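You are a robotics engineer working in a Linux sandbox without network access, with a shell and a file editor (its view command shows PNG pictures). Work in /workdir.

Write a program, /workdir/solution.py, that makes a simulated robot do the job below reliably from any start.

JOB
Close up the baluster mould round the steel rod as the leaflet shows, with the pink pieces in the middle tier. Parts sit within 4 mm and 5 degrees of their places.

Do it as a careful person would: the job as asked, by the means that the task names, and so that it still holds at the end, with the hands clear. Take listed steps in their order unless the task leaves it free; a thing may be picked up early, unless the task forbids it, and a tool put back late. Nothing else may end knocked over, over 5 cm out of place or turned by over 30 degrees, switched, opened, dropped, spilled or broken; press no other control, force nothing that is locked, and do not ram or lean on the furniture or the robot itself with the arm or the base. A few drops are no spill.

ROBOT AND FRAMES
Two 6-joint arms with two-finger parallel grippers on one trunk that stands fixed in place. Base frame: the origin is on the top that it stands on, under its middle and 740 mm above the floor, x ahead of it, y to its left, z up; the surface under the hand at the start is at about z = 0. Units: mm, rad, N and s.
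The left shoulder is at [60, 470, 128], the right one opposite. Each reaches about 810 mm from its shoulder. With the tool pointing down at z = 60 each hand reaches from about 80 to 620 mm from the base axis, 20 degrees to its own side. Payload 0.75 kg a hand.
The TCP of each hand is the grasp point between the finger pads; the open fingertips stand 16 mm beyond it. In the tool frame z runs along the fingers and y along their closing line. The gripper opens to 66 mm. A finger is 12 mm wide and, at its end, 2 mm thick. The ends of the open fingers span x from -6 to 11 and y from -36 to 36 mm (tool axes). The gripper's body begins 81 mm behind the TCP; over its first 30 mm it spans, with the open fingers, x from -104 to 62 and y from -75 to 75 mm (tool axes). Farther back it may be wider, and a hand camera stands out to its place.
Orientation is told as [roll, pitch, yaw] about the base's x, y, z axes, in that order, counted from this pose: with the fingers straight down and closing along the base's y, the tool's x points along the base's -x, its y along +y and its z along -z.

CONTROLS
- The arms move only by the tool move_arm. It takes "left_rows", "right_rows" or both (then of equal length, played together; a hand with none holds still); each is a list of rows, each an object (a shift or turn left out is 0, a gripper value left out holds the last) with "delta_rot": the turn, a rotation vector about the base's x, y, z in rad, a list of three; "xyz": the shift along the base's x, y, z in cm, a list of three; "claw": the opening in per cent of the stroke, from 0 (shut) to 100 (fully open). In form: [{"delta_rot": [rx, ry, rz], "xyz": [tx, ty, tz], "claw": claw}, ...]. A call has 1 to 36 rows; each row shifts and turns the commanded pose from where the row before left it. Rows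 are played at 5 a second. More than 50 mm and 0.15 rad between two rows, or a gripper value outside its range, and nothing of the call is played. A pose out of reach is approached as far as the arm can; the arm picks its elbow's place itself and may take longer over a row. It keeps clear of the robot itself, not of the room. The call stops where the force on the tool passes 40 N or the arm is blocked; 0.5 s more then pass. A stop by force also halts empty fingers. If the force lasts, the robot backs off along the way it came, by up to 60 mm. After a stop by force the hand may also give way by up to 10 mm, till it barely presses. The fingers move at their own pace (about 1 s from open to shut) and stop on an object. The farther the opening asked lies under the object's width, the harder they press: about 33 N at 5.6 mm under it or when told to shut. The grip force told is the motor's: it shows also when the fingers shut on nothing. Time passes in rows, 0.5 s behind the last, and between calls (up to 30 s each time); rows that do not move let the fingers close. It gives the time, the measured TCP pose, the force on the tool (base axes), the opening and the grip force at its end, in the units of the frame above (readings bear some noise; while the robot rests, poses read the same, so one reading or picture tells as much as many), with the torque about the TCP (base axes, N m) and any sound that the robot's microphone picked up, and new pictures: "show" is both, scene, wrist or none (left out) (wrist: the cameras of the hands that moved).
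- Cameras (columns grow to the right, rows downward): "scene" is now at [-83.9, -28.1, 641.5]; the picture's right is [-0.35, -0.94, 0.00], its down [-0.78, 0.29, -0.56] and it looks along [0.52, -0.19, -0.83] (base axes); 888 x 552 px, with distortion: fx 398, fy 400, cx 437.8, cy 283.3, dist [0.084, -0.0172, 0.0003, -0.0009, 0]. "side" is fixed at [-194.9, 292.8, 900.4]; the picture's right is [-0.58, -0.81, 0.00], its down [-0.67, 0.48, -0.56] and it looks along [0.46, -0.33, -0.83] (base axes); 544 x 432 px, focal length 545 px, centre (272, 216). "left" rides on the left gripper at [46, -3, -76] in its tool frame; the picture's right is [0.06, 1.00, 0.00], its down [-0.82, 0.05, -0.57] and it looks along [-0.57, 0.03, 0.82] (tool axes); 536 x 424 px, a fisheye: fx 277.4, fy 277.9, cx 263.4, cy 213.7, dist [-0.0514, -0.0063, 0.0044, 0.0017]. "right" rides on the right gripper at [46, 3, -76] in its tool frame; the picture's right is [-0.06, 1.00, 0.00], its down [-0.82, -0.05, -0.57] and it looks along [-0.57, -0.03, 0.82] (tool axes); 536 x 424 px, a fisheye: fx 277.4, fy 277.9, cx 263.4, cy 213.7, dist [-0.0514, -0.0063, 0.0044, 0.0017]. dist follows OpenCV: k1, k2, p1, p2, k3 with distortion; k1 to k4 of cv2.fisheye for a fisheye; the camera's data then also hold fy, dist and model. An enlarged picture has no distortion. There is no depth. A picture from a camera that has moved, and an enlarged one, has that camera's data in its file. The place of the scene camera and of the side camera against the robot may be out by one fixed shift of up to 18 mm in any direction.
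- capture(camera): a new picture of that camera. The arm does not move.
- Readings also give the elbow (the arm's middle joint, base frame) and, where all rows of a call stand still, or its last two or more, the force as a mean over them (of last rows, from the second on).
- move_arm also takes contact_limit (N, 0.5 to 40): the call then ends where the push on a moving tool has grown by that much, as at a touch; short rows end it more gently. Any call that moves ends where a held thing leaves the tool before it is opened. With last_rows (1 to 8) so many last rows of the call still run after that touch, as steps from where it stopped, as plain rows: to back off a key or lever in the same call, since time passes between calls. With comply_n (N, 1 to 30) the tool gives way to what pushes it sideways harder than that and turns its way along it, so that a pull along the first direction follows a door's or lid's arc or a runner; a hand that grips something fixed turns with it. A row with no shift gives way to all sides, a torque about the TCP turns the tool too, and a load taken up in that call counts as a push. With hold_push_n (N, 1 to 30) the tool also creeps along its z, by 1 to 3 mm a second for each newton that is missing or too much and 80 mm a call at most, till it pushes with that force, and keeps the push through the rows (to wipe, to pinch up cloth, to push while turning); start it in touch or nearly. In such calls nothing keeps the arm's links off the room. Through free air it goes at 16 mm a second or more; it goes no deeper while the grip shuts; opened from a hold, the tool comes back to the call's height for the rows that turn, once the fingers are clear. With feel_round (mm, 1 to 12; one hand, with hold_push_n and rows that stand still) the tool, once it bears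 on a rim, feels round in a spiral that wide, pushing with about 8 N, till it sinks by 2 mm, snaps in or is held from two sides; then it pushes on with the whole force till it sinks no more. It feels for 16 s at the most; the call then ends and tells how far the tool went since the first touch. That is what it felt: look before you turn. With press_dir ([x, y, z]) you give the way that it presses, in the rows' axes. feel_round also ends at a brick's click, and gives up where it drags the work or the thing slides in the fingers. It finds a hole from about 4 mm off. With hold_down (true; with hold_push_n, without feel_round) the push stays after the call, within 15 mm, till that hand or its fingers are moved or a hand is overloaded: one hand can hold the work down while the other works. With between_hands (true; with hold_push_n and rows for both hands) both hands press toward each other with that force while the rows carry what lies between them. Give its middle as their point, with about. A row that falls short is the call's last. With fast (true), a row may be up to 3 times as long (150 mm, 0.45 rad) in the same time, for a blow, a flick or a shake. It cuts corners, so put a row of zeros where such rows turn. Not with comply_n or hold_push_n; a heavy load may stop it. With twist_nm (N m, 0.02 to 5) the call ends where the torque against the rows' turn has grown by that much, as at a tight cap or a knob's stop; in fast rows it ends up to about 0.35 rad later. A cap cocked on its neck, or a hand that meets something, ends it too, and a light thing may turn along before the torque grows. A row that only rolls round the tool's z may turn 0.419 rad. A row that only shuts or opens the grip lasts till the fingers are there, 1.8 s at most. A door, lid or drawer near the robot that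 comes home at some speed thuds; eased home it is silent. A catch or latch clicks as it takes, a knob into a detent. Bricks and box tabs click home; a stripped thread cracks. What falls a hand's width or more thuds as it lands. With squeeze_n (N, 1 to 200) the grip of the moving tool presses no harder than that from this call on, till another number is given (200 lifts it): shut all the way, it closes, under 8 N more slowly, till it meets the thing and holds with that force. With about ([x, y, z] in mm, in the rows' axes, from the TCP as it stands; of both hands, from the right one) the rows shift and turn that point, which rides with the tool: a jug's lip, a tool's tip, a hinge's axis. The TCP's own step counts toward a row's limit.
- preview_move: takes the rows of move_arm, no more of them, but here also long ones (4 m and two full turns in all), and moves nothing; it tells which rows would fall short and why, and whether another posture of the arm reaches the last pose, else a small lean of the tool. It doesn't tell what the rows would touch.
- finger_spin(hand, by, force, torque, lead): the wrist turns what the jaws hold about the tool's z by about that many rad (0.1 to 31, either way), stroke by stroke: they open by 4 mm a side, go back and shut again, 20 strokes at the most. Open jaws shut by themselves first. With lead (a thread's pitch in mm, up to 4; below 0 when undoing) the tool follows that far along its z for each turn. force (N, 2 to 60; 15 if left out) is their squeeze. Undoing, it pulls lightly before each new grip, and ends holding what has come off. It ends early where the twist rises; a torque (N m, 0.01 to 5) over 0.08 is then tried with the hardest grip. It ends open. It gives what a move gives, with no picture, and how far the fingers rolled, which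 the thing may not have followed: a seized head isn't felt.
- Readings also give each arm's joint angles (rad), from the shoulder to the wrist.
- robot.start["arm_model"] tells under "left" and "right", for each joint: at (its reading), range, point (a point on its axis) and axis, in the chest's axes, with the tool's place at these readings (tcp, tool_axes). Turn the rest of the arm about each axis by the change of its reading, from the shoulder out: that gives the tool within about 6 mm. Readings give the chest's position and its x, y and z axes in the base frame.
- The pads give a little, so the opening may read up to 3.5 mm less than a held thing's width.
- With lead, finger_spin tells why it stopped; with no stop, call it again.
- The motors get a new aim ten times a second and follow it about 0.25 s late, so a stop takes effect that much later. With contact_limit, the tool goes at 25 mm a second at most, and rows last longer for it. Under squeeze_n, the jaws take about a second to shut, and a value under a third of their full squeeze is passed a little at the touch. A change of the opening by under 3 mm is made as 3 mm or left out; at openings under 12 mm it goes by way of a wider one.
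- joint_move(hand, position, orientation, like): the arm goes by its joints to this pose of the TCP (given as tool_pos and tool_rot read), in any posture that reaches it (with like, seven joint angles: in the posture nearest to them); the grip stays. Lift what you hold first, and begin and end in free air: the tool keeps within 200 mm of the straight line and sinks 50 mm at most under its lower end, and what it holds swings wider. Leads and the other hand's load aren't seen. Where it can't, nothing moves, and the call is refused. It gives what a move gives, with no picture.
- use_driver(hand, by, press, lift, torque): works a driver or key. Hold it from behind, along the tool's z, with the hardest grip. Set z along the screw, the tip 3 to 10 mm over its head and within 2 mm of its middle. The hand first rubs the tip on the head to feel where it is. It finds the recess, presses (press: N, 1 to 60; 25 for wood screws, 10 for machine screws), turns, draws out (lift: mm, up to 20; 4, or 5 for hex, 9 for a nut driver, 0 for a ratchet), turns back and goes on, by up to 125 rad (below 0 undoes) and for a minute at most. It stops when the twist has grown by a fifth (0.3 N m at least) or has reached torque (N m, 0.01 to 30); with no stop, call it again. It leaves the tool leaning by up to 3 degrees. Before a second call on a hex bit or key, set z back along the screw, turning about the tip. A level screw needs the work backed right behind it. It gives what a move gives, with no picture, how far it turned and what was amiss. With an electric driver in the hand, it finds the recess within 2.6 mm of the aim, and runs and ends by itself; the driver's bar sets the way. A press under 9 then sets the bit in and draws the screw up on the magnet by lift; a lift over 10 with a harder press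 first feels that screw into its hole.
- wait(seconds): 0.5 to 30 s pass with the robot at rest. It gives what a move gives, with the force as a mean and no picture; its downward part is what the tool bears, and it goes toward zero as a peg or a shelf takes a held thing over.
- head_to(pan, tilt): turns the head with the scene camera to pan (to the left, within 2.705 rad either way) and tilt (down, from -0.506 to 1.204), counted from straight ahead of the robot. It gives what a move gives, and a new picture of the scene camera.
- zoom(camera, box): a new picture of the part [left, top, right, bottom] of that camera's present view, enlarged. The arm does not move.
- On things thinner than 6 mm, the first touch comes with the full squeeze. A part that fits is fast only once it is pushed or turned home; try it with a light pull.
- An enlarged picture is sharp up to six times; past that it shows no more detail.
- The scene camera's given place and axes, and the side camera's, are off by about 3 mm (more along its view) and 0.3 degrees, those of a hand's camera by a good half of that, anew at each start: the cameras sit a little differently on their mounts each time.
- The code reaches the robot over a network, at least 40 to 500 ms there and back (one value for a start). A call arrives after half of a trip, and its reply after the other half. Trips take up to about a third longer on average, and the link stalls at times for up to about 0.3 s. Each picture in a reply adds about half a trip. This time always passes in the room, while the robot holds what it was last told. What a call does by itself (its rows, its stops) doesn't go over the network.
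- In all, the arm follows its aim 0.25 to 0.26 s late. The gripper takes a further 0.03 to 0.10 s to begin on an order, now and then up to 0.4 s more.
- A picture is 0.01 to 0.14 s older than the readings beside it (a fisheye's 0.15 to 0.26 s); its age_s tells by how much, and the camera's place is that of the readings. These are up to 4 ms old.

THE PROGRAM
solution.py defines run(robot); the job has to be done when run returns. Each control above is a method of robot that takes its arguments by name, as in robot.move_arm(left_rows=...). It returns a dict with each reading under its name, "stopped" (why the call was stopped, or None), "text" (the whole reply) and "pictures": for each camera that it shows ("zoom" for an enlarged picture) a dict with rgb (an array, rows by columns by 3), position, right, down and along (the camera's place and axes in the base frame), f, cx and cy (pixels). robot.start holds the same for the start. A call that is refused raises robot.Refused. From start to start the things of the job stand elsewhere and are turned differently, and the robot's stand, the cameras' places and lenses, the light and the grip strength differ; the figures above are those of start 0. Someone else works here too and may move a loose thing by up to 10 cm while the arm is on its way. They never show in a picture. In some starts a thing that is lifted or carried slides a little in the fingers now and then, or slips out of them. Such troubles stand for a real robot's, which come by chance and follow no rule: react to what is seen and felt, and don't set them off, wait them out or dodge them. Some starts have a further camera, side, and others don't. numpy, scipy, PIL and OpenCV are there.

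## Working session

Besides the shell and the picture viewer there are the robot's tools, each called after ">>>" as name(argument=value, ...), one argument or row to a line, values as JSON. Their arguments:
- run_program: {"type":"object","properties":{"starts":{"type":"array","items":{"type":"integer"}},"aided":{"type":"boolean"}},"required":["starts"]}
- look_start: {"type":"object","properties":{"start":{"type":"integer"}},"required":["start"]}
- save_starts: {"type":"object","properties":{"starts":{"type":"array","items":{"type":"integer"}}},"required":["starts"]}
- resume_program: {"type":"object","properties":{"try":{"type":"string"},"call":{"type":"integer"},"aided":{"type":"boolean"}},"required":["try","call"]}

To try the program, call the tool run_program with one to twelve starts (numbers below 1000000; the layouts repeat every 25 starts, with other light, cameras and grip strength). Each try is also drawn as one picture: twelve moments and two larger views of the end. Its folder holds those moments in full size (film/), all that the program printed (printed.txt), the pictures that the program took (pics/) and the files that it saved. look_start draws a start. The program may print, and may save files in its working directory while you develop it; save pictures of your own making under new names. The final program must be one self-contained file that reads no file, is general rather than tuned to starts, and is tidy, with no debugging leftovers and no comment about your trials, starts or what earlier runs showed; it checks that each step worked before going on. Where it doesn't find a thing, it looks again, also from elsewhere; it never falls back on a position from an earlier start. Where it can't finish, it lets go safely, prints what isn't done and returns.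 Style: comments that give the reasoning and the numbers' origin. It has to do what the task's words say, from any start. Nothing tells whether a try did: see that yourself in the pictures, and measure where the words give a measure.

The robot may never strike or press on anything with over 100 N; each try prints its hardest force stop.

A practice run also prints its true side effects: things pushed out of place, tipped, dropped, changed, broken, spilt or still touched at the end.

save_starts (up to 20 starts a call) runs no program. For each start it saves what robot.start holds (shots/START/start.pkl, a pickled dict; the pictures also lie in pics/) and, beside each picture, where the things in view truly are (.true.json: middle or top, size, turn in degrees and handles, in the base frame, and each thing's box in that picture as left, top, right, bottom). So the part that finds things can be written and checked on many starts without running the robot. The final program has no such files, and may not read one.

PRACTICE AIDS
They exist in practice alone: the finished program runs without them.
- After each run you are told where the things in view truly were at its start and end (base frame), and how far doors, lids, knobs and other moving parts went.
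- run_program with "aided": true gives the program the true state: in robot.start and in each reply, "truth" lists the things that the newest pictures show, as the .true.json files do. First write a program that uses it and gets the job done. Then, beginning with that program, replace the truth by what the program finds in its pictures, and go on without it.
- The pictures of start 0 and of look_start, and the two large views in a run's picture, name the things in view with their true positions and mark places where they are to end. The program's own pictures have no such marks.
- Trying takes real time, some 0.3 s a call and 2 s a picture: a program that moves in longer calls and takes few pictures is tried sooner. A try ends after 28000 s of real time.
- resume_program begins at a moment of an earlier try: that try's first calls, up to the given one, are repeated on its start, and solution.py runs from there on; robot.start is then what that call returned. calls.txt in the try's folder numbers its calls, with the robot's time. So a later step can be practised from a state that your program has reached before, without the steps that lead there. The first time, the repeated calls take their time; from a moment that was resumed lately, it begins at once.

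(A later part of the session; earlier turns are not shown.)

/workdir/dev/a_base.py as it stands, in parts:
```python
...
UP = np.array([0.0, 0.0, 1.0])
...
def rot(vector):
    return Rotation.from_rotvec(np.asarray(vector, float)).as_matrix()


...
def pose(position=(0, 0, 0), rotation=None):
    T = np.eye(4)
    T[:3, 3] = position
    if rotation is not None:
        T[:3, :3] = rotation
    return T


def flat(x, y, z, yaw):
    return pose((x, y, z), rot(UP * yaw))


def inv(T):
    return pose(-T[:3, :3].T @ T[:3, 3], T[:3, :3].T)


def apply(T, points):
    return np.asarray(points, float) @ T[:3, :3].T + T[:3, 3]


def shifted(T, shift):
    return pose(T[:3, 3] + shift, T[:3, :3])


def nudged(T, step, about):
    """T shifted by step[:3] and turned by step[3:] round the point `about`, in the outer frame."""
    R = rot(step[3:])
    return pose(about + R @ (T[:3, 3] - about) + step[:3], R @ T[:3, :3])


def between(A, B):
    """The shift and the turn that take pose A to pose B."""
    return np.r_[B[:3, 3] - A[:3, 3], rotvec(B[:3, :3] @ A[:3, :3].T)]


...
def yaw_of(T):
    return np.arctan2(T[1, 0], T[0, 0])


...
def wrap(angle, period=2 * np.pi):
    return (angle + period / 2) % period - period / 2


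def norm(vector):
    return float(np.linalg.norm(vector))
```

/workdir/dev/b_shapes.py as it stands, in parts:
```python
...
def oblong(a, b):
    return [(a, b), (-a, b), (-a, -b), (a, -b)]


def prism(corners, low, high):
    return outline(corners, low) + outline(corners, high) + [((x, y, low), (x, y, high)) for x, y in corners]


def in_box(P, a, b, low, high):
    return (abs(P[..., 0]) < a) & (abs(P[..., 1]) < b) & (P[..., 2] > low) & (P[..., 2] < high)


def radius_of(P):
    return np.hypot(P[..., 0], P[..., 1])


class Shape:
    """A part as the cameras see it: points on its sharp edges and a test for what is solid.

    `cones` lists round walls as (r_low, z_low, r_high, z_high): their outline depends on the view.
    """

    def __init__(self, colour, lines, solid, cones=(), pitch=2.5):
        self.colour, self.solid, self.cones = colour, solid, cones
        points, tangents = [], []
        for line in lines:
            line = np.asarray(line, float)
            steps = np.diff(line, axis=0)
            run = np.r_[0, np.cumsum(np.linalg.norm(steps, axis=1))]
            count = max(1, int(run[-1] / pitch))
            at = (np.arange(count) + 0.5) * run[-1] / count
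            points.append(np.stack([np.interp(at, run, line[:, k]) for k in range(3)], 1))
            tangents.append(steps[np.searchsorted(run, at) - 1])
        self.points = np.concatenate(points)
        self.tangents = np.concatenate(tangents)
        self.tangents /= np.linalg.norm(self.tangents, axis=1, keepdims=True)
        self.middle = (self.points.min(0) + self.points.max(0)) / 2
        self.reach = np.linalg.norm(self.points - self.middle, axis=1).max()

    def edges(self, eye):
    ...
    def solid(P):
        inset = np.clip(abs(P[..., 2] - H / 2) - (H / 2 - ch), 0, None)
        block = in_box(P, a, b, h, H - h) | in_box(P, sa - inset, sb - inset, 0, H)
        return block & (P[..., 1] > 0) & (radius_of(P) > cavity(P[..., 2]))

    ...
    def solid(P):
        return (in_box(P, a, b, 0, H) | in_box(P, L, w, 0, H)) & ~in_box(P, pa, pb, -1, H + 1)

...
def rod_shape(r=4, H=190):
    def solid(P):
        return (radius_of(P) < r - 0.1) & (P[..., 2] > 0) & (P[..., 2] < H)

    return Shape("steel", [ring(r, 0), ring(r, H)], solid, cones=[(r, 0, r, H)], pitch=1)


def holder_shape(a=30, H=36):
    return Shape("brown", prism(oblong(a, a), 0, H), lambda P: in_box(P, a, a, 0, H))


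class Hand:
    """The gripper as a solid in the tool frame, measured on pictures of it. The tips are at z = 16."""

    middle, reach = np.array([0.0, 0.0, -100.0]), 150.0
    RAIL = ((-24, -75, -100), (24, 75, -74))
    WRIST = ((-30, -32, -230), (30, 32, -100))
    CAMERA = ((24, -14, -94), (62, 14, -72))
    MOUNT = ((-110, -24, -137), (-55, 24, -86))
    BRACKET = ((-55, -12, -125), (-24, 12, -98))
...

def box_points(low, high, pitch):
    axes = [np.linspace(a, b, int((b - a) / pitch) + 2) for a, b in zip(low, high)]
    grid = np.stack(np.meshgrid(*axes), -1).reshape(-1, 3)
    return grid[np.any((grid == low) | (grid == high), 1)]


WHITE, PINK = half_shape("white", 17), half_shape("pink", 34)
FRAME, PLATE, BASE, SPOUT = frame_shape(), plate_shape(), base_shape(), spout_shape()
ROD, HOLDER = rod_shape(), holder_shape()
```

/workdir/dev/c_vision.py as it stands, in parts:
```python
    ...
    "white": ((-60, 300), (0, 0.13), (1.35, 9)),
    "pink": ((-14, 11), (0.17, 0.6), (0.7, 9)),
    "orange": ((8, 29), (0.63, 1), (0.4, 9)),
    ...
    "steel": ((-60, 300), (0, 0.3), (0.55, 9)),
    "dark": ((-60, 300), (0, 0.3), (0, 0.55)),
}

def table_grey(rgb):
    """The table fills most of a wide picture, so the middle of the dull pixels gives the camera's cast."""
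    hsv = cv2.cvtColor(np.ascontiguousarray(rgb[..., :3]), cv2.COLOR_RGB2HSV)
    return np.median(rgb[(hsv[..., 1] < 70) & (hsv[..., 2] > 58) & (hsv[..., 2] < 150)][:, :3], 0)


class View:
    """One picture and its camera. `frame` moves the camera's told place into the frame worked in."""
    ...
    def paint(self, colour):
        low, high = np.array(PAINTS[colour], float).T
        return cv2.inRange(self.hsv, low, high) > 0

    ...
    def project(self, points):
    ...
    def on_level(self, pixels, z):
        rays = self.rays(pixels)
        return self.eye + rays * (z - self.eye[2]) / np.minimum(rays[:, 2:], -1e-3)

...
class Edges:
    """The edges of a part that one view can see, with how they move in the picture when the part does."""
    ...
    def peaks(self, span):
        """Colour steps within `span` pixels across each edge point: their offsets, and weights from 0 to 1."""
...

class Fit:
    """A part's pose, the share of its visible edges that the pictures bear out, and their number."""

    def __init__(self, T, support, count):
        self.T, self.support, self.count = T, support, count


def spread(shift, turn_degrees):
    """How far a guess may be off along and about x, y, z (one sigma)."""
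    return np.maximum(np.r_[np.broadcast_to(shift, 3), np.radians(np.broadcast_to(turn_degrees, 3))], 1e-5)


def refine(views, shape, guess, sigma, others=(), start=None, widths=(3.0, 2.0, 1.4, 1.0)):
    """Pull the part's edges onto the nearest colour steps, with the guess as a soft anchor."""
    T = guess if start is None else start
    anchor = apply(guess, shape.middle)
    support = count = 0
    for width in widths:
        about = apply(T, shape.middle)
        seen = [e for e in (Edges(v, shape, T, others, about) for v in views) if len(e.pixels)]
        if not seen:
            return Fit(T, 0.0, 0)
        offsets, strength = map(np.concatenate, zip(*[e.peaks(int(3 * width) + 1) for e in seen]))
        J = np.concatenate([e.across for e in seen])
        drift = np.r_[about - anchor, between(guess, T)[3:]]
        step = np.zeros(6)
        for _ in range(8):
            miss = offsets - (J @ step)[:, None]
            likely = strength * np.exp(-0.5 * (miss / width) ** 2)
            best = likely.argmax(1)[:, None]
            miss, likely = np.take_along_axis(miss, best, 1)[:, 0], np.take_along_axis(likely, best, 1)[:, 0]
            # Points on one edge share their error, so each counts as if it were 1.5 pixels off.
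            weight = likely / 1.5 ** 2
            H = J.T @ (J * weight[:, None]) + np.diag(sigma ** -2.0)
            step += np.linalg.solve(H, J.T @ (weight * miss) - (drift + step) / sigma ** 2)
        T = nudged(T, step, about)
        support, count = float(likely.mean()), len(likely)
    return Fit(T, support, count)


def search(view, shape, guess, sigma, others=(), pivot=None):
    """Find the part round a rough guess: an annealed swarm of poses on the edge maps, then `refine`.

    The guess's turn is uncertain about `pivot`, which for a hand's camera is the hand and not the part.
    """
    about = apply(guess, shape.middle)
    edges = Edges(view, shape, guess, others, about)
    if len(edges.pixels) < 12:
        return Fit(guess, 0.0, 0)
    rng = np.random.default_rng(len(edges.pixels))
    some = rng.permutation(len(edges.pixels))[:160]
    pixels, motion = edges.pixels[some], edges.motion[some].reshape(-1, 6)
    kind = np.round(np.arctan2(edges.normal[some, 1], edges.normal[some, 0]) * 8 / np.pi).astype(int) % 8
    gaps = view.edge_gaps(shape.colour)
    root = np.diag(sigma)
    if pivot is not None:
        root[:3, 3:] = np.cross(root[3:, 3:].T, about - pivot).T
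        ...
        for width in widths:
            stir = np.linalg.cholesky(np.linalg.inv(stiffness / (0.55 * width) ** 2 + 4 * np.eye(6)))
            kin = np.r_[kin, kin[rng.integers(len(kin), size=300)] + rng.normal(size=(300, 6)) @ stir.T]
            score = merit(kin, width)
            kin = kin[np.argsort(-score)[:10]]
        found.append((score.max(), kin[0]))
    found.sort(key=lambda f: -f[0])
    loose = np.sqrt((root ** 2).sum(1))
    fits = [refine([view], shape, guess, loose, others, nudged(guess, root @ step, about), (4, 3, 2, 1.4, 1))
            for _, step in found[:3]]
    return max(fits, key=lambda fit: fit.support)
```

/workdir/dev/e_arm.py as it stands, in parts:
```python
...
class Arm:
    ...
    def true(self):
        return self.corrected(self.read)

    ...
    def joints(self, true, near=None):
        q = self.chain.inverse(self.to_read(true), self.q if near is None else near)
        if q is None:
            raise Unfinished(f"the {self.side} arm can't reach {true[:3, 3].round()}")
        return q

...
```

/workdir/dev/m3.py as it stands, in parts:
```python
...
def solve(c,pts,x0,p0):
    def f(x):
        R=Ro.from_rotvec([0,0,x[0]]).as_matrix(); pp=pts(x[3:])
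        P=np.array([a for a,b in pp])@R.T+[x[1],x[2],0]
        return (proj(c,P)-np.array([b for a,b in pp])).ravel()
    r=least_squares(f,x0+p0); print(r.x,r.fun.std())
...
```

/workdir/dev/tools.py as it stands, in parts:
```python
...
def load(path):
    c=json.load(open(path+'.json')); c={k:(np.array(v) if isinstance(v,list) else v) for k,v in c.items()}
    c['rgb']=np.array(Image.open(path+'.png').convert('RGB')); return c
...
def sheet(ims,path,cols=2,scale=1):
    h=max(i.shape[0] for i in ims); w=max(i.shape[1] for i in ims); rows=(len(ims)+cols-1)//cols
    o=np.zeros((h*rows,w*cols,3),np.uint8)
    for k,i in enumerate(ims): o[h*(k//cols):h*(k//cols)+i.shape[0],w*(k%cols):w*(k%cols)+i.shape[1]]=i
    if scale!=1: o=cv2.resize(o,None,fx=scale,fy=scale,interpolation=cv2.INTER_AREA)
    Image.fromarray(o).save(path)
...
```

View /workdir/v/a.png

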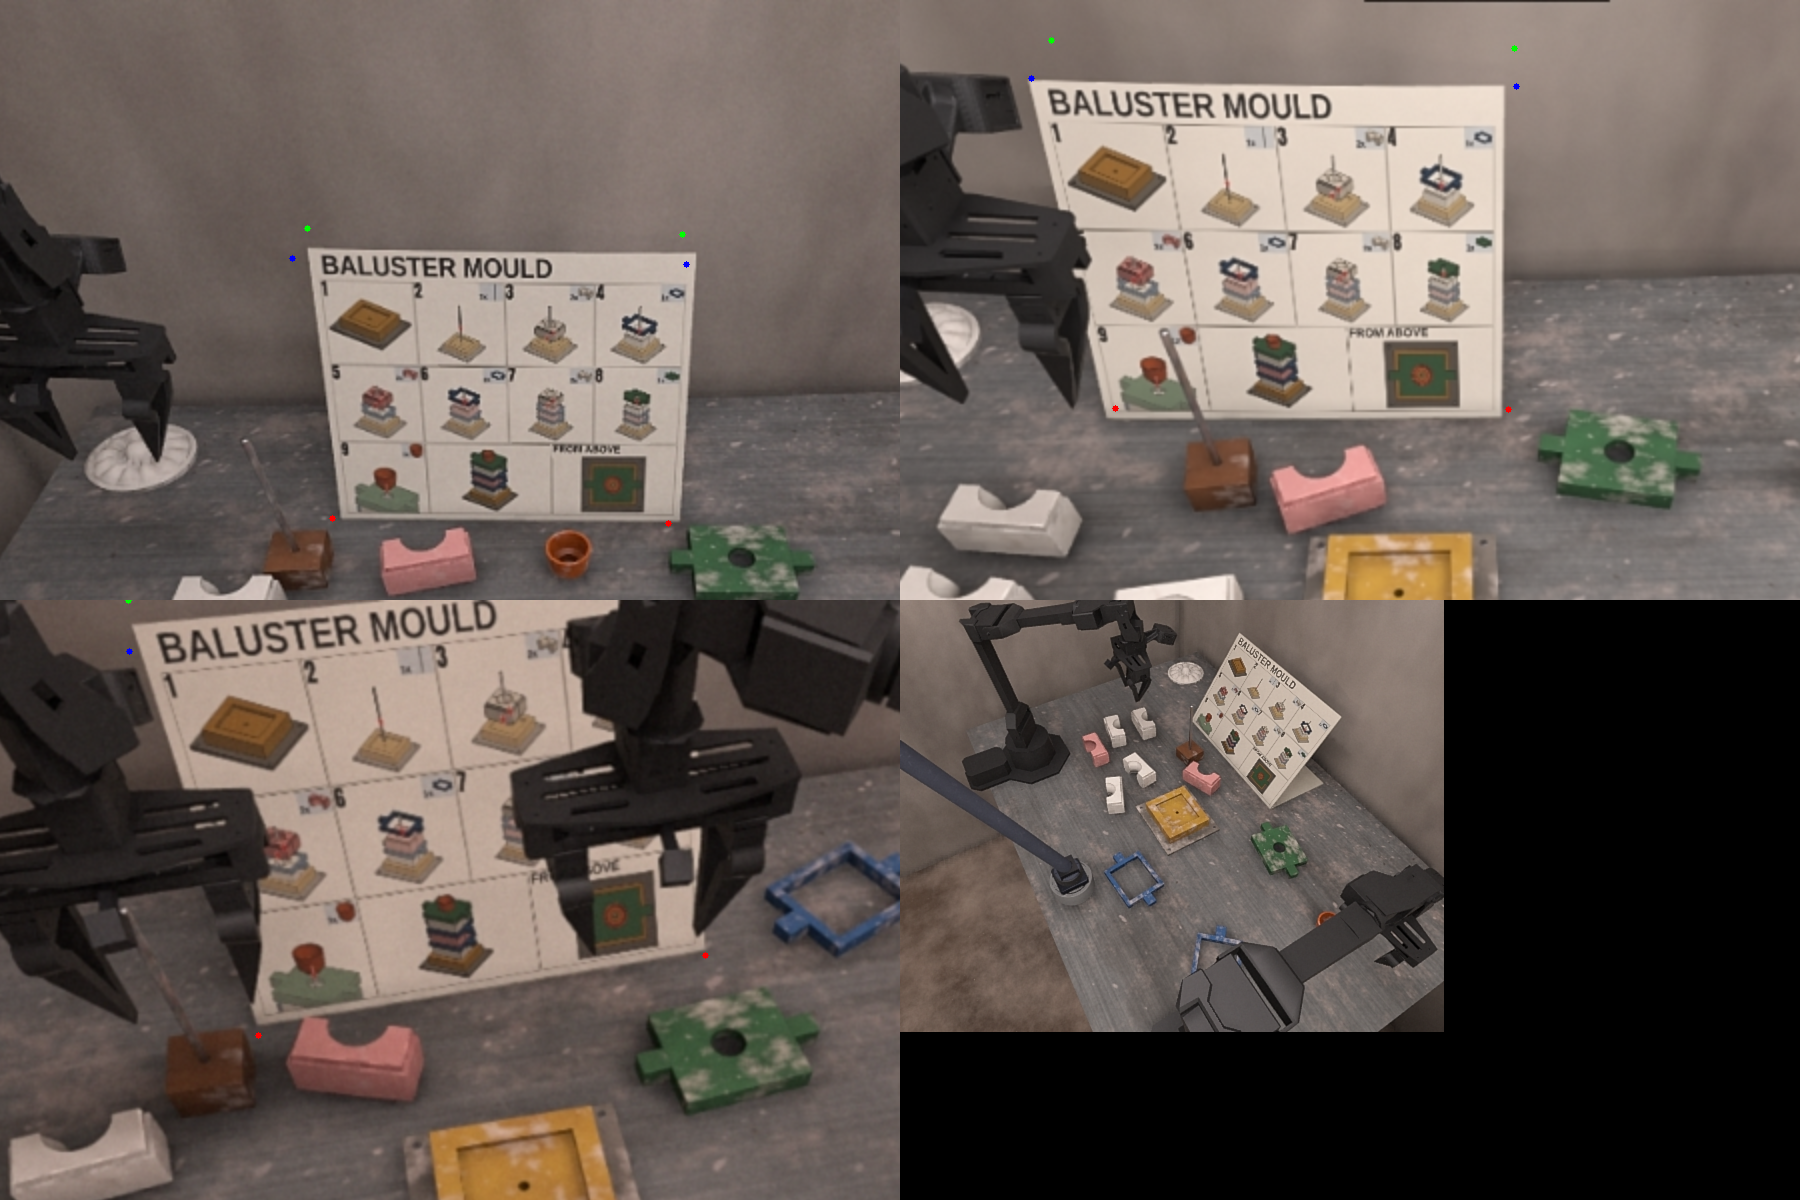

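```bash
cd /workdir; cp -r dev dev_old; python3 - <<'E'
import re
p='dev/c_vision.py'; s=open(p).read()
a=s.index('class Fit:'); b=s.index('def search(')
s=s[:a]+'''class Fit:
    """A part's pose, the share of its visible edges that the picture bears out, and their number."""

    def __init__(self, T, support=0.0, count=0):
        self.T, self.support, self.count = T, support, count

    def good(self, least=0.62):
        """A right fit has 0.7 to 0.9 of its edges borne out; the rest are too faint to see."""
        return self.support >= least and self.count >= 20


def spread(shift, turn_degrees):
    """How far a guess may be off along and about x, y, z (one sigma)."""
    return np.maximum(np.r_[np.broadcast_to(shift, 3), np.radians(np.broadcast_to(turn_degrees, 3))], 1e-5)


def refine(sights, about, sigma, drift=0.0, widths=(3.0, 2.0, 1.4, 1.0)):
    """Pull edges onto the nearest colour steps, by up to two rigid moves round the point `about`.

    A sight is (view, shape, pose, what may hide it, signs). The signs say how each move shifts that shape against
    that camera: +1 for the move of the part itself, -1 for the move of the hand that carries the camera.
    `sigma` holds the moves softly to zero, or to -`drift`. Returns the moves and a Fit for each sight.
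    """
    moves = [np.eye(4)] * (len(sigma) // 6)
    fits = [Fit(sight[2]) for sight in sights]
    for width in widths:
        seen = []
        for fit, (view, shape, T, others, signs) in zip(fits, sights):
            for move, sign in zip(moves, signs):
                T = {1: move, 0: np.eye(4), -1: inv(move)}[sign] @ T
            edges = Edges(view, shape, T, others, about)
            fit.support, fit.count = 0.0, len(edges.pixels)
            if fit.count:
                seen.append((fit, np.kron(signs, edges.across), *edges.peaks(int(3 * width) + 1)))
        step = np.zeros(len(sigma))
        for _ in range(8):
            stiffness, pull = np.diag(sigma ** -2.0), -(drift + step) / sigma ** 2
            for fit, J, offsets, strength in seen:
                miss = offsets - (J @ step)[:, None]
                likely = strength * np.exp(-0.5 * (miss / width) ** 2)
                best = np.arange(len(J)), likely.argmax(1)
                weighted = J.T * likely[best] / 1.5 ** 2  # points on one edge share their error: 1.5 pixels each
                stiffness, pull = stiffness + weighted @ J, pull + weighted @ miss[best]
                fit.support = float(likely[best].mean())
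            step += np.linalg.solve(stiffness, pull)
        moves = [nudged(move, part, about) for move, part in zip(moves, step.reshape(-1, 6))]
        drift = drift + step
    return moves, fits


def polish(view, shape, T, sigma, others=(), drift=0.0, widths=(3.0, 2.0, 1.4, 1.0)):
    """`refine` for one part in one picture."""
    (move,), (fit,) = refine([(view, shape, T, others, (1,))], apply(T, shape.middle), sigma, drift, widths)
    fit.T = move @ T
    return fit


'''+s[b:]
s=s.replace("return Fit(guess, 0.0, 0)","return Fit(guess)")
s=s.replace('''    fits = [refine([view], shape, guess, loose, others, nudged(guess, root @ step, about), (4, 3, 2, 1.4, 1))
''','''    fits = [polish(view, shape, nudged(guess, root @ step, about), loose, others, root @ step, (4, 3, 2, 1.4, 1))
''')
s=s.rstrip()+'''


def sightings(view, shape, stances, within):
    """Rough poses of a part in a wide picture, best first: its silhouette is slid over its paint.

    `stances` are the poses tried, all round the origin; `within` tells which places on the table count.
    """
    rim = 300
    mask = np.pad(view.paint(shape.colour).astype(np.float32), rim)
    level = apply(stances[0], shape.middle)[2]
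    cell = int(np.clip(0.7 * shape.reach, 24, 60))
    found = []
    for u in range(0, view.size[0], cell):
        for v in range(0, view.size[1], cell):
            centre = view.on_level([u + cell / 2, v + cell / 2], level)[0]
            if mask[rim + v:rim + v + cell, rim + u:rim + u + cell].mean() < 0.08 or not within(centre, 100):
                continue
            for stance in stances:
                middle = apply(stance, shape.middle)
                T = shifted(stance, (centre - middle) * [1, 1, 0])
                pixels = np.round(view.project(apply(T, shape.filling))).astype(int)
                low, high = pixels.min(0) - 6, pixels.max(0) + 7
                slide = int(0.75 * cell)
                window = mask[max(rim + low[1] - slide, 0):rim + high[1] + slide,
                              max(rim + low[0] - slide, 0):rim + high[0] + slide]
                if window.shape != tuple(high - low + 2 * slide)[::-1]:
                    continue
                inside = np.zeros((high - low)[::-1], np.uint8)
                inside[tuple((pixels - low).T[::-1])] = 1
                inside = cv2.morphologyEx(inside, cv2.MORPH_CLOSE, np.ones((5, 5)))
                around = cv2.dilate(inside, np.ones((9, 9))) - inside
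                weights = inside / inside.sum() - 0.8 * around / around.sum()  # a neighbour may fill a bit of the rim
                score = cv2.matchTemplate(window, weights.astype(np.float32), cv2.TM_CCORR)
                _, best, _, at = cv2.minMaxLoc(score)
                middle = apply(T, shape.middle)
                there = view.on_level(view.project(middle) + at - slide, middle[2])[0]
                if best > 0.3 and within(there, 0):
                    found.append((best, shifted(T, there - middle)))
    return sorted(found, key=lambda f: -f[0])


'''
open(p,'w').write(s)
p='dev/b_shapes.py'; s=open(p).read()
s=s.replace('''        self.middle = (self.points.min(0) + self.points.max(0)) / 2
        self.reach = np.linalg.norm(self.points - self.middle, axis=1).max()
''','''        self.low, self.high = self.points.min(0), self.points.max(0)
        self.middle = (self.low + self.high) / 2
        self.reach = np.linalg.norm(self.points - self.middle, axis=1).max()
        grid = lattice(self.low + 0.5, self.high - 0.5, 3.5)
        self.filling = grid[solid(grid)]
''')
s=s.replace('''class Shape:''','''def lattice(low, high, pitch):
    axes = [np.linspace(a, b, int((b - a) / pitch) + 2) for a, b in zip(low, high)]
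    return np.stack(np.meshgrid(*axes), -1).reshape(-1, 3)


def box_points(low, high, pitch):
    grid = lattice(low, high, pitch)
    return grid[np.any((grid == low) | (grid == high), 1)]


class Shape:''')
a=s.rindex('def box_points'); b=s.index('WHITE, PINK =')
s=s[:a]+s[b:]
s=s.replace('''class Hand:''','''def leaflet_shape(a=210, H=297):
    """An A3 sheet. Origin: the middle of its foot; it stands leaning back."""
    return Shape("white", prism(oblong(a, 1), 0, H), lambda P: in_box(P, a, 1, 0, H))


class Hand:''')
s=s.replace("ROD, HOLDER = rod_shape(), holder_shape()","ROD, HOLDER, LEAFLET = rod_shape(), holder_shape(), leaflet_shape()")
open(p,'w').write(s)
E
cat > /tmp/a.py <<'E'
exec(open('/workdir/dev/tools.py').read())
within=lambda P,m: -m<P[0]<720+m and abs(P[1])<720+m
def st(period,step=12,rest=np.eye(4)): return [flat(0,0,0,np.radians(a))@rest for a in range(0,period,step)]
kinds=[('white mould piece',WHITE,st(360),360),('pink mould piece',PINK,st(360),360),('blue frame',FRAME,st(180,9),180),('green top plate',PLATE,st(180),180),('pouring spout',SPOUT,st(1),1),('rod holder',HOLDER,st(90),90),('base',BASE,st(180),180),
 ('leaflet',LEAFLET,[flat(0,0,0,np.radians(a))@pose(rotation=rot([-.47,0,0])) for a in range(-114,-65,6)],360)]
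for n in range(13):
    c=load(f'shots/{n}/pics/000_scene'); v=View(c,grey=table_grey(c['rgb']))
    tr=json.load(open(f'shots/{n}/pics/000_scene.true.json'))['things']; out=[]; t0=time.time()
    for name,S,stances,per in kinds:
        f=sightings(v,S,stances,within); kept=[]
        for sc,T in f:
            if all(norm(apply(T,S.middle)-apply(K,S.middle))>(45 if S is not LEAFLET else 200) for _,K in kept): kept.append((sc,T))
        tt=[x for x in tr if x['name']==name]; o=name[:3]+':'
        for sc,T in kept[:max(len(tt),1)+1]:
            m=apply(T,S.middle)
            if tt:
                x=min(tt,key=lambda x:norm(m[:2]-x['centre'][:2])); o+=f" {sc:.2f}/{norm(m[:2]-x['centre'][:2]):.0f}/{wrap(np.degrees(yaw_of(T))-x['yaw'],per):.0f}"
            else: o+=f" {sc:.2f}@{m[:2].round()}{np.degrees(yaw_of(T)):.0f}"
        out.append(o)
    print(n,round(time.time()-t0,1),' | '.join(out))
E
python3 /tmp/a.py
```

```text
0 2.6 whi: 0.86/11/1 0.84/11/-4 0.82/10/4 0.72/276/5 0.62/463/-100 | pin: 0.83/15/-7 0.79/15/-5 0.39/52/-53 | blu: 0.74/15/-4 0.71/11/-3 | gre: 0.69/13/-3 | pou: 0.73/15/0 | rod: 0.77/15/-7 | bas: 0.84@[257. -97.]84 | lea: 0.51/56/-2
1 2.8 whi: 0.83/12/2 0.76/14/3 0.72/558/-117 0.69/331/17 0.60/463/77 | pin: 0.86/10/5 0.83/11/1 0.42/49/-115 | blu: 0.69/7/1 0.59/8/0 | gre: 0.72/10/-2 | pou: 0.79/8/0 | rod: 0.77/13/5 | bas: 0.81@[327. -93.]84 | lea: 0.41/11/-2
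2 3.3 whi: 0.88/21/-2 0.83/23/1 0.79/20/5 0.70/431/97 0.65/367/13 | pin: 0.88/19/1 0.87/18/1 0.45/66/-71 | blu: 0.69/20/-1 0.69/20/2 | gre: 0.70/22/1 | pou: 0.76/22/0 | rod: 0.78/21/-1 | bas: 0.79@[333. -86.]96 | lea: 0.36/40/4
3 3.2 whi: 0.84/8/-3 0.84/9/-3 0.80/10/1 0.68/332/48 0.57/264/-60 | pin: 0.85/11/0 0.82/10/-6 0.41/47/126 | blu: 0.74/10/3 0.62/11/-5 | gre: 0.64/13/-5 | pou: 0.70/11/0 | rod: 0.72/8/3 | bas: 0.77@[309. -98.]96 | lea: 0.48/46/15
4 1.6 whi: 0.87/10/6 0.85/12/-3 0.77/11/-5 0.75/11/5 0.75/440/-114 | pin: 0.87/12/-5 0.82/12/5 0.43/52/-101 | blu: 0.79/13/-1 0.69/13/-3 | gre: 0.66/13/-3 | pou: 0.67/12/0 | rod: 0.70/11/-2 | bas: 0.81@[317. -12.]96 | lea: 0.65/14/-3
5 2.3 whi: 0.85/12/4 0.81/14/-4 0.79/10/6 0.66/340/-80 0.57/291/114 | pin: 0.85/7/-5 0.74/7/5 0.40/59/-55 | blu: 0.76/5/1 0.64/6/0 | gre: 0.67/4/-5 | pou: 0.47/7/0 | rod: 0.74/6/2 | bas: 0.76@[325.   1.]96 | lea: 0.43/73/-25
6 3.3 whi: 0.88/10/2 0.81/8/-3 0.81/7/-3 0.67/299/-5 0.61/445/-94 | pin: 0.87/10/-1 0.86/16/-3 0.37/58/-49 | blu: 0.74/12/-5 0.67/12/3 | gre: 0.63/14/-5 | pou: 0.68/15/0 | rod: 0.78/15/4 | bas: 0.79@[310. -92.]96 | lea: 0.51/9/0
7 2.7 whi: 0.88/8/-6 0.85/10/1 0.82/11/-7 0.69/333/-143 0.60/319/150 | pin: 0.90/6/-1 0.78/8/-7 0.39/48/-109 | blu: 0.67/9/-4 0.62/11/-2 | gre: 0.60/14/1 | pou: 0.71/13/0 | rod: 0.76/3/5 | bas: 0.82@[325. -95.]84 | lea: 0.61/21/-1
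8 2.8 whi: 0.87/12/-2 0.82/10/5 0.74/385/-98 0.73/9/-7 0.61/11/0 | pin: 0.89/17/-3 0.88/12/-3 0.44/54/-51 | blu: 0.69/15/-4 0.54/13/4 | gre: 0.63/19/-7 | pou: 0.68/17/0 | rod: 0.71/16/6 | bas: 0.81@[308.  59.]96 | lea: 0.72/40/1
9 2.8 whi: 0.86/10/-4 0.86/7/5 0.85/6/2 0.77/579/-115 0.68/305/-17 | pin: 0.88/14/2 0.87/9/-2 0.38/57/-118 | blu: 0.76/10/0 0.74/10/-6 | gre: 0.67/14/-6 | pou: 0.61/14/0 | rod: 0.50/9/-1 | bas: 0.83@[310. -98.]84 | lea: 0.45/42/-4
10 3.8 whi: 0.86/14/3 0.86/12/4 0.82/14/-2 0.80/15/-3 0.68/323/22 | pin: 0.85/9/1 0.79/12/-2 0.40/40/-71 | blu: 0.81/6/3 0.58/8/2 | gre: 0.67/10/1 | pou: 0.73/6/0 | rod: 0.79/8/1 | bas: 0.85@[279. -49.]84 | lea: 0.50/17/-2
11 1.9 whi: 0.86/10/4 0.85/10/1 0.82/7/5 0.70/344/-92 0.69/13/6 | pin: 0.91/5/3 0.83/7/-5 0.38/41/115 | blu: 0.73/8/1 0.70/9/-2 0.33/113/43 | gre: 0.72/6/1 | pou: 0.70/6/0 | rod: 0.72/5/5 | bas: 0.86@[319.   8.]84 | lea: 0.43/22/1
12 2.7 whi: 0.88/9/-4 0.81/7/-2 0.79/7/6 0.67/498/94 0.63/313/118 | pin: 0.87/12/-5 0.85/12/-1 0.44/41/115 | blu: 0.63/10/1 0.61/9/3 | gre: 0.69/9/2 | pou: 0.50/6/0 | rod: 0.72/13/-9 | bas: 0.83@[310.  49.]96 | lea: 0.33/84/-28
```

```bash
cd /workdir; cat > /tmp/a.py <<'E'
exec(open('/workdir/dev/tools.py').read())
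ims=[]
for n in (0,1,3,8):
    c=load(f'shots/{n}/pics/000_scene'); v=View(c,grey=table_grey(c['rgb']))
    m=v.paint('white'); g=np.clip((v.hsv[...,2]-0.6)/1.4*255,0,255).astype(np.uint8)
    im=np.dstack([g,g,g]); im[m,2]=60; im[(v.hsv[...,2]>1.35)&~m,1]=60
    ims.append(im)
    print(n,len([x for x in json.load(open(f'shots/{n}/pics/000_scene.true.json'))['things'] if x['name'].startswith('white')]))
sheet(ims,'v/a.png',2)
E
python3 /tmp/a.py
```

```text
0 4
1 4
3 4
8 4
```

View /workdir/v/a.png

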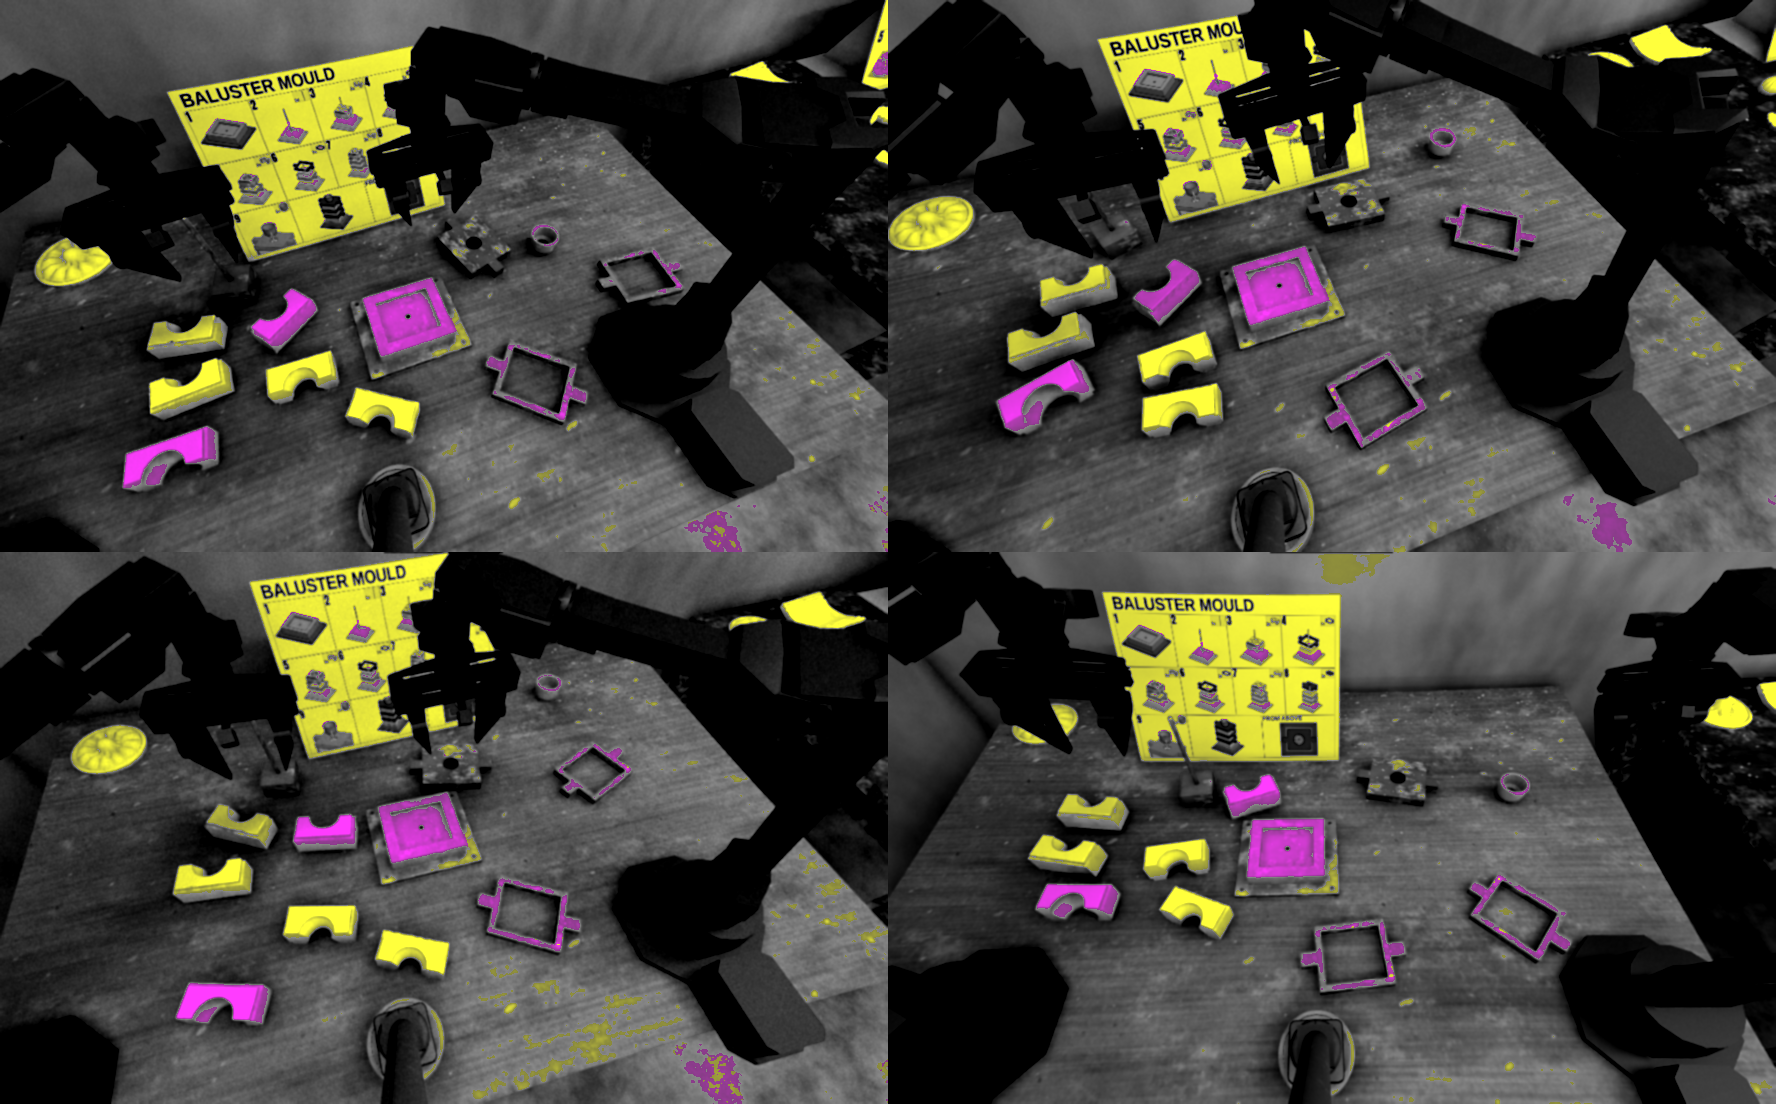

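```bash
cd /workdir; cat > dev/d_kin.py <<'E'
# ----------------------------------------------------------------------------- arms
FINGERS_DOWN = np.diag([-1.0, 1.0, -1.0])


class Chain:
    """An arm's kinematics: waist, shoulder, elbow and a wrist whose three axes meet. Sizes from robot.start.

    All angles are zero with the arm straight up; the wrist is kept bent the way it is at the start.
    """

    def __init__(self, start, side):
        model = start["arm_model"][side]
        chest = pose(start["chest position"], np.array(start["chest axes"]).T)
        live = np.linalg.norm(model["axis"], axis=1) > 0.5  # the third of the seven joints is a dummy
        _, self.shoulder, elbow, _, wrist, _ = apply(chest, np.array(model["point"])[live])
        tool = chest @ pose(model["tcp"], Rotation.from_matrix(np.array(model["tool_axes"]).T).as_matrix())
        self.upper, self.fore, self.hand = norm(elbow - self.shoulder), norm(wrist - elbow), norm(tool[:3, 3] - wrist)
        zero = (self.inverse(tool) - np.array(model["at"])[live]) * [0, 1, 1, 0, 1, 0]
        self.limits = np.array(model["range"])[live] + zero[:, None]

    def links(self, q):
        """The elbow's and the wrist's places."""
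        out = np.array([np.cos(q[0]), np.sin(q[0]), 0])
        elbow = self.shoulder + self.upper * (out * np.sin(q[1]) + UP * np.cos(q[1]))
        return elbow, elbow + self.fore * (out * np.sin(q[1] + q[2]) + UP * np.cos(q[1] + q[2]))

    def forward(self, q):
        R = (Rotation.from_euler("ZY", (q[0], q[1] + q[2])) * Rotation.from_euler("ZYZ", q[3:])).as_matrix()
        return pose(self.links(q)[1] + self.hand * R[:, 2], R)

    def inverse(self, T, near=np.zeros(6)):
        """Joint angles for a pose, within half a turn of `near`. Too far a pose gives the stretched arm."""
        to_wrist = T[:3, 3] - self.hand * T[:3, 2] - self.shoulder
        cosine = (to_wrist @ to_wrist - self.upper ** 2 - self.fore ** 2) / (2 * self.upper * self.fore)
        bend = np.arccos(np.clip(cosine, -1, 1))
        lean = (np.arctan2(radius_of(to_wrist), to_wrist[2])
                - np.arctan2(self.fore * np.sin(bend), self.upper + self.fore * np.cos(bend)))
        heading = np.arctan2(to_wrist[1], to_wrist[0])
        W = Rotation.from_euler("ZY", (heading, lean + bend)).as_matrix().T @ T[:3, :3]
        wrist = np.arctan2(W[1, 2], W[0, 2]), np.arccos(np.clip(W[2, 2], -1, 1)), np.arctan2(W[2, 1], -W[2, 0])
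        return near + wrap(np.r_[heading, lean, bend, wrist] - near)

    def slack(self, q):
        """How far (rad) a posture is from a joint's stop, a straight elbow or wrist, or the wrist over the waist.

        Near the last three, small steps of the tool take large steps of the joints.
        """
        over_waist = radius_of(self.links(q)[1] - self.shoulder) / 200 - 0.4
        stops = min((q - self.limits[:, 0]).min(), (self.limits[:, 1] - q).min())
        return min(stops, q[2] - 0.25, q[4] - 0.15, over_waist)


E
python3 - <<'E'
p='/workdir/dev/c_vision.py'; s=open(p).read()
s=s.replace('''    "pink": ((-14''','''    "paper": ((-60, 300), (0, 0.13), (1.5, 9)),
    "pink": ((-14''')
s=s.replace('''    "dark": ((-60, 300), (0, 0.3), (0, 0.55)),\n''','')
s=s.replace('''    mask = np.pad(view.paint(shape.colour).astype(np.float32), rim)
''','''    mask = view.paint(shape.colour)
    if shape.colour == "white":  # in an arm's shadow white is no brighter than the lit table, so compare it nearby
        value = view.hsv[..., 2]
        mask = (view.hsv[..., 1] < 0.13) & (value > 1.35 / 80 * cv2.medianBlur(np.uint8(value * 80), 81).clip(55))
    mask = np.pad(mask.astype(np.float32), rim, constant_values=0.4)  # beyond the picture speaks neither way
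''')
s=s.replace('''            if mask[rim + v:rim + v + cell, rim + u:rim + u + cell].mean() < 0.08 or not within(centre, 100):''','''            if (mask[rim + v:rim + v + cell, rim + u:rim + u + cell] > 0.5).mean() < 0.08 or not within(centre, 100):''')
open(p,'w').write(s)
p='/workdir/dev/b_shapes.py'; s=open(p).read()
s=s.replace('return Shape("white", prism(oblong(a, 1)','return Shape("paper", prism(oblong(a, 1)')
open(p,'w').write(s)
E
cat > /tmp/a.py <<'E'
exec(open('/workdir/dev/tools.py').read())
import pickle
s=pickle.load(open('shots/0/start.pkl','rb'))
for side in('left','right'):
    c=Chain(s,side); T=pose(s[side+'_tool_pos'],Rotation.from_euler('xyz',s[side+'_tool_rot']).as_matrix()@FINGERS_DOWN)
    q=c.inverse(T); print(q,s[side+'_joint angles'],between(T,c.forward(q)),c.links(q)[0],s[side+'_elbow']); print(c.limits.T)
within=lambda P,m: -m<P[0]<720+m and abs(P[1])<720+m
def st(period,step=12,rest=np.eye(4)): return [flat(0,0,0,np.radians(a))@rest for a in range(0,period,step)]
kinds=[('white mould piece',WHITE,st(360),360),
 ('leaflet',LEAFLET,[flat(0,0,0,np.radians(a))@pose(rotation=rot([-.47,0,0])) for a in range(-114,-65,6)],360)]
for n in range(13):
    c=load(f'shots/{n}/pics/000_scene'); v=View(c,grey=table_grey(c['rgb']))
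    s=pickle.load(open(f'shots/{n}/start.pkl','rb'))
    tr=json.load(open(f'shots/{n}/pics/000_scene.true.json'))['things']; out=[]; t0=time.time()
    for name,S,stances,per in kinds:
        f=sightings(v,S,stances,within); kept=[]
        for sc,T in f:
            if all(norm(apply(T,S.middle)-apply(K,S.middle))>(45 if S is not LEAFLET else 200) for _,K in kept): kept.append((sc,T))
        tt=[x for x in tr if x['name']==name]; o=name[:3]+':'
        for sc,T in kept[:max(len(tt),1)+2]:
            m=apply(T,S.middle)
            x=min(tt,key=lambda x:norm(m[:2]-x['centre'][:2])); o+=f" {sc:.2f}/{norm(m[:2]-x['centre'][:2]):.0f}/{wrap(np.degrees(yaw_of(T))-x['yaw'],per):.0f}"
        out.append(o)
    print(n,round(time.time()-t0,1),' | '.join(out), np.round(s['left_tool_pos']),np.round(s['right_tool_pos']))
E
python3 /tmp/a.py
```

```text
[-0.89  0.43  1.04  0.    1.68 -0.89] [0.894, 0.234, 0.0, 1.237, 0.0, 1.682, 0.892] [ 0. -0. -0.  0.  0. -0.] [139.97 370.54 406.09] [140.1, 370.9, 405.9]
[[-3.05 -1.62 -0.16 -3.05 -1.83 -3.05]
 [ 3.05  1.42  2.91  3.05  2.2   3.05]]
[ 0.88  0.32  1.19 -0.    1.64  0.87] [0.876, 0.129, 0.0, 1.382, 0.0, 1.642, 0.874] [ 0. -0.  0. -0.  0. -0.] [ 122.32 -395.03  418.03] [121.8, -395.0, 418.1]
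[[-3.05 -1.62 -0.16 -3.05 -1.83 -3.05]
 [ 3.05  1.42  2.91  3.05  2.2   3.05]]
0 1.9 whi: 0.87/13/-4 0.85/11/1 0.84/10/5 0.84/10/4 0.74/276/5 0.68/363/56 | lea: 0.49/56/-2 [326. 140. 236.] [ 312. -167.  236.]
1 2.0 whi: 0.82/12/2 0.77/14/3 0.72/558/-117 0.66/12/2 0.62/245/-91 0.61/327/17 | lea: 0.37/24/-2 [282.  68. 271.] [ 319. -154.  279.]
2 1.9 whi: 0.90/19/1 0.89/21/-2 0.80/20/5 0.79/20/1 0.70/433/97 0.65/386/-119 | lea: [334. 119. 235.] [ 330. -130.  235.]
3 1.8 whi: 0.91/10/1 0.83/8/-3 0.81/9/-3 0.71/8/0 0.65/233/-60 0.64/332/48 | lea: 0.42/40/15 [339. 103. 235.] [ 319. -155.  236.]
4 1.2 whi: 0.88/10/6 0.85/9/-5 0.83/12/-3 0.78/445/-114 0.78/9/5 0.72/277/19 | lea: 0.63/22/3 [432. 389. 236.] [ 396. -470.  204.]
5 1.8 whi: 0.90/10/-4 0.87/11/4 0.80/10/6 0.70/340/100 0.70/12/-6 0.60/281/-54 | lea: 0.41/91/-25 [344. 238. 237.] [350. -54. 234.]
6 2.2 whi: 0.88/11/-3 0.86/9/2 0.85/10/-3 0.63/293/-5 0.61/445/-94 0.58/9/-5 | lea: 0.51/34/0 [342.  92. 234.] [ 303. -185.  276.]
7 1.9 whi: 0.88/7/5 0.87/8/-6 0.83/10/1 0.82/10/1 0.67/333/-143 0.66/568/-18 | lea: 0.60/21/-1 [338. 109. 236.] [ 288. -206.  295.]
8 1.7 whi: 0.88/13/-2 0.83/10/5 0.80/387/82 0.77/12/0 0.75/10/5 0.64/450/70 | lea: 0.68/39/1 [321. 269. 286.] [ 396. -470.  205.]
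9 1.3 whi: 0.88/10/-4 0.86/7/5 0.83/6/2 0.78/582/-115 0.73/5/-5 0.70/305/163 | lea: 0.37/79/-16 [326. 140. 236.] [ 324. -143.  257.]
10 2.3 whi: 0.89/13/3 0.89/11/-2 0.88/14/-3 0.83/13/4 0.64/323/22 0.63/364/39 | lea: 0.42/19/-2 [327. 137. 236.] [ 322. -148.  236.]
11 1.4 whi: 0.90/7/1 0.87/10/4 0.82/7/5 0.80/11/-6 0.76/347/-92 0.70/338/-114 | lea: 0.43/21/1 [360. 214. 237.] [347. -72. 235.]
12 1.8 whi: 0.85/9/-2 0.83/11/-6 0.83/8/-4 0.66/508/-98 0.65/271/130 0.65/314/106 | lea: 0.32/84/-28 [296. 296. 303.] [290. -12. 234.]
```

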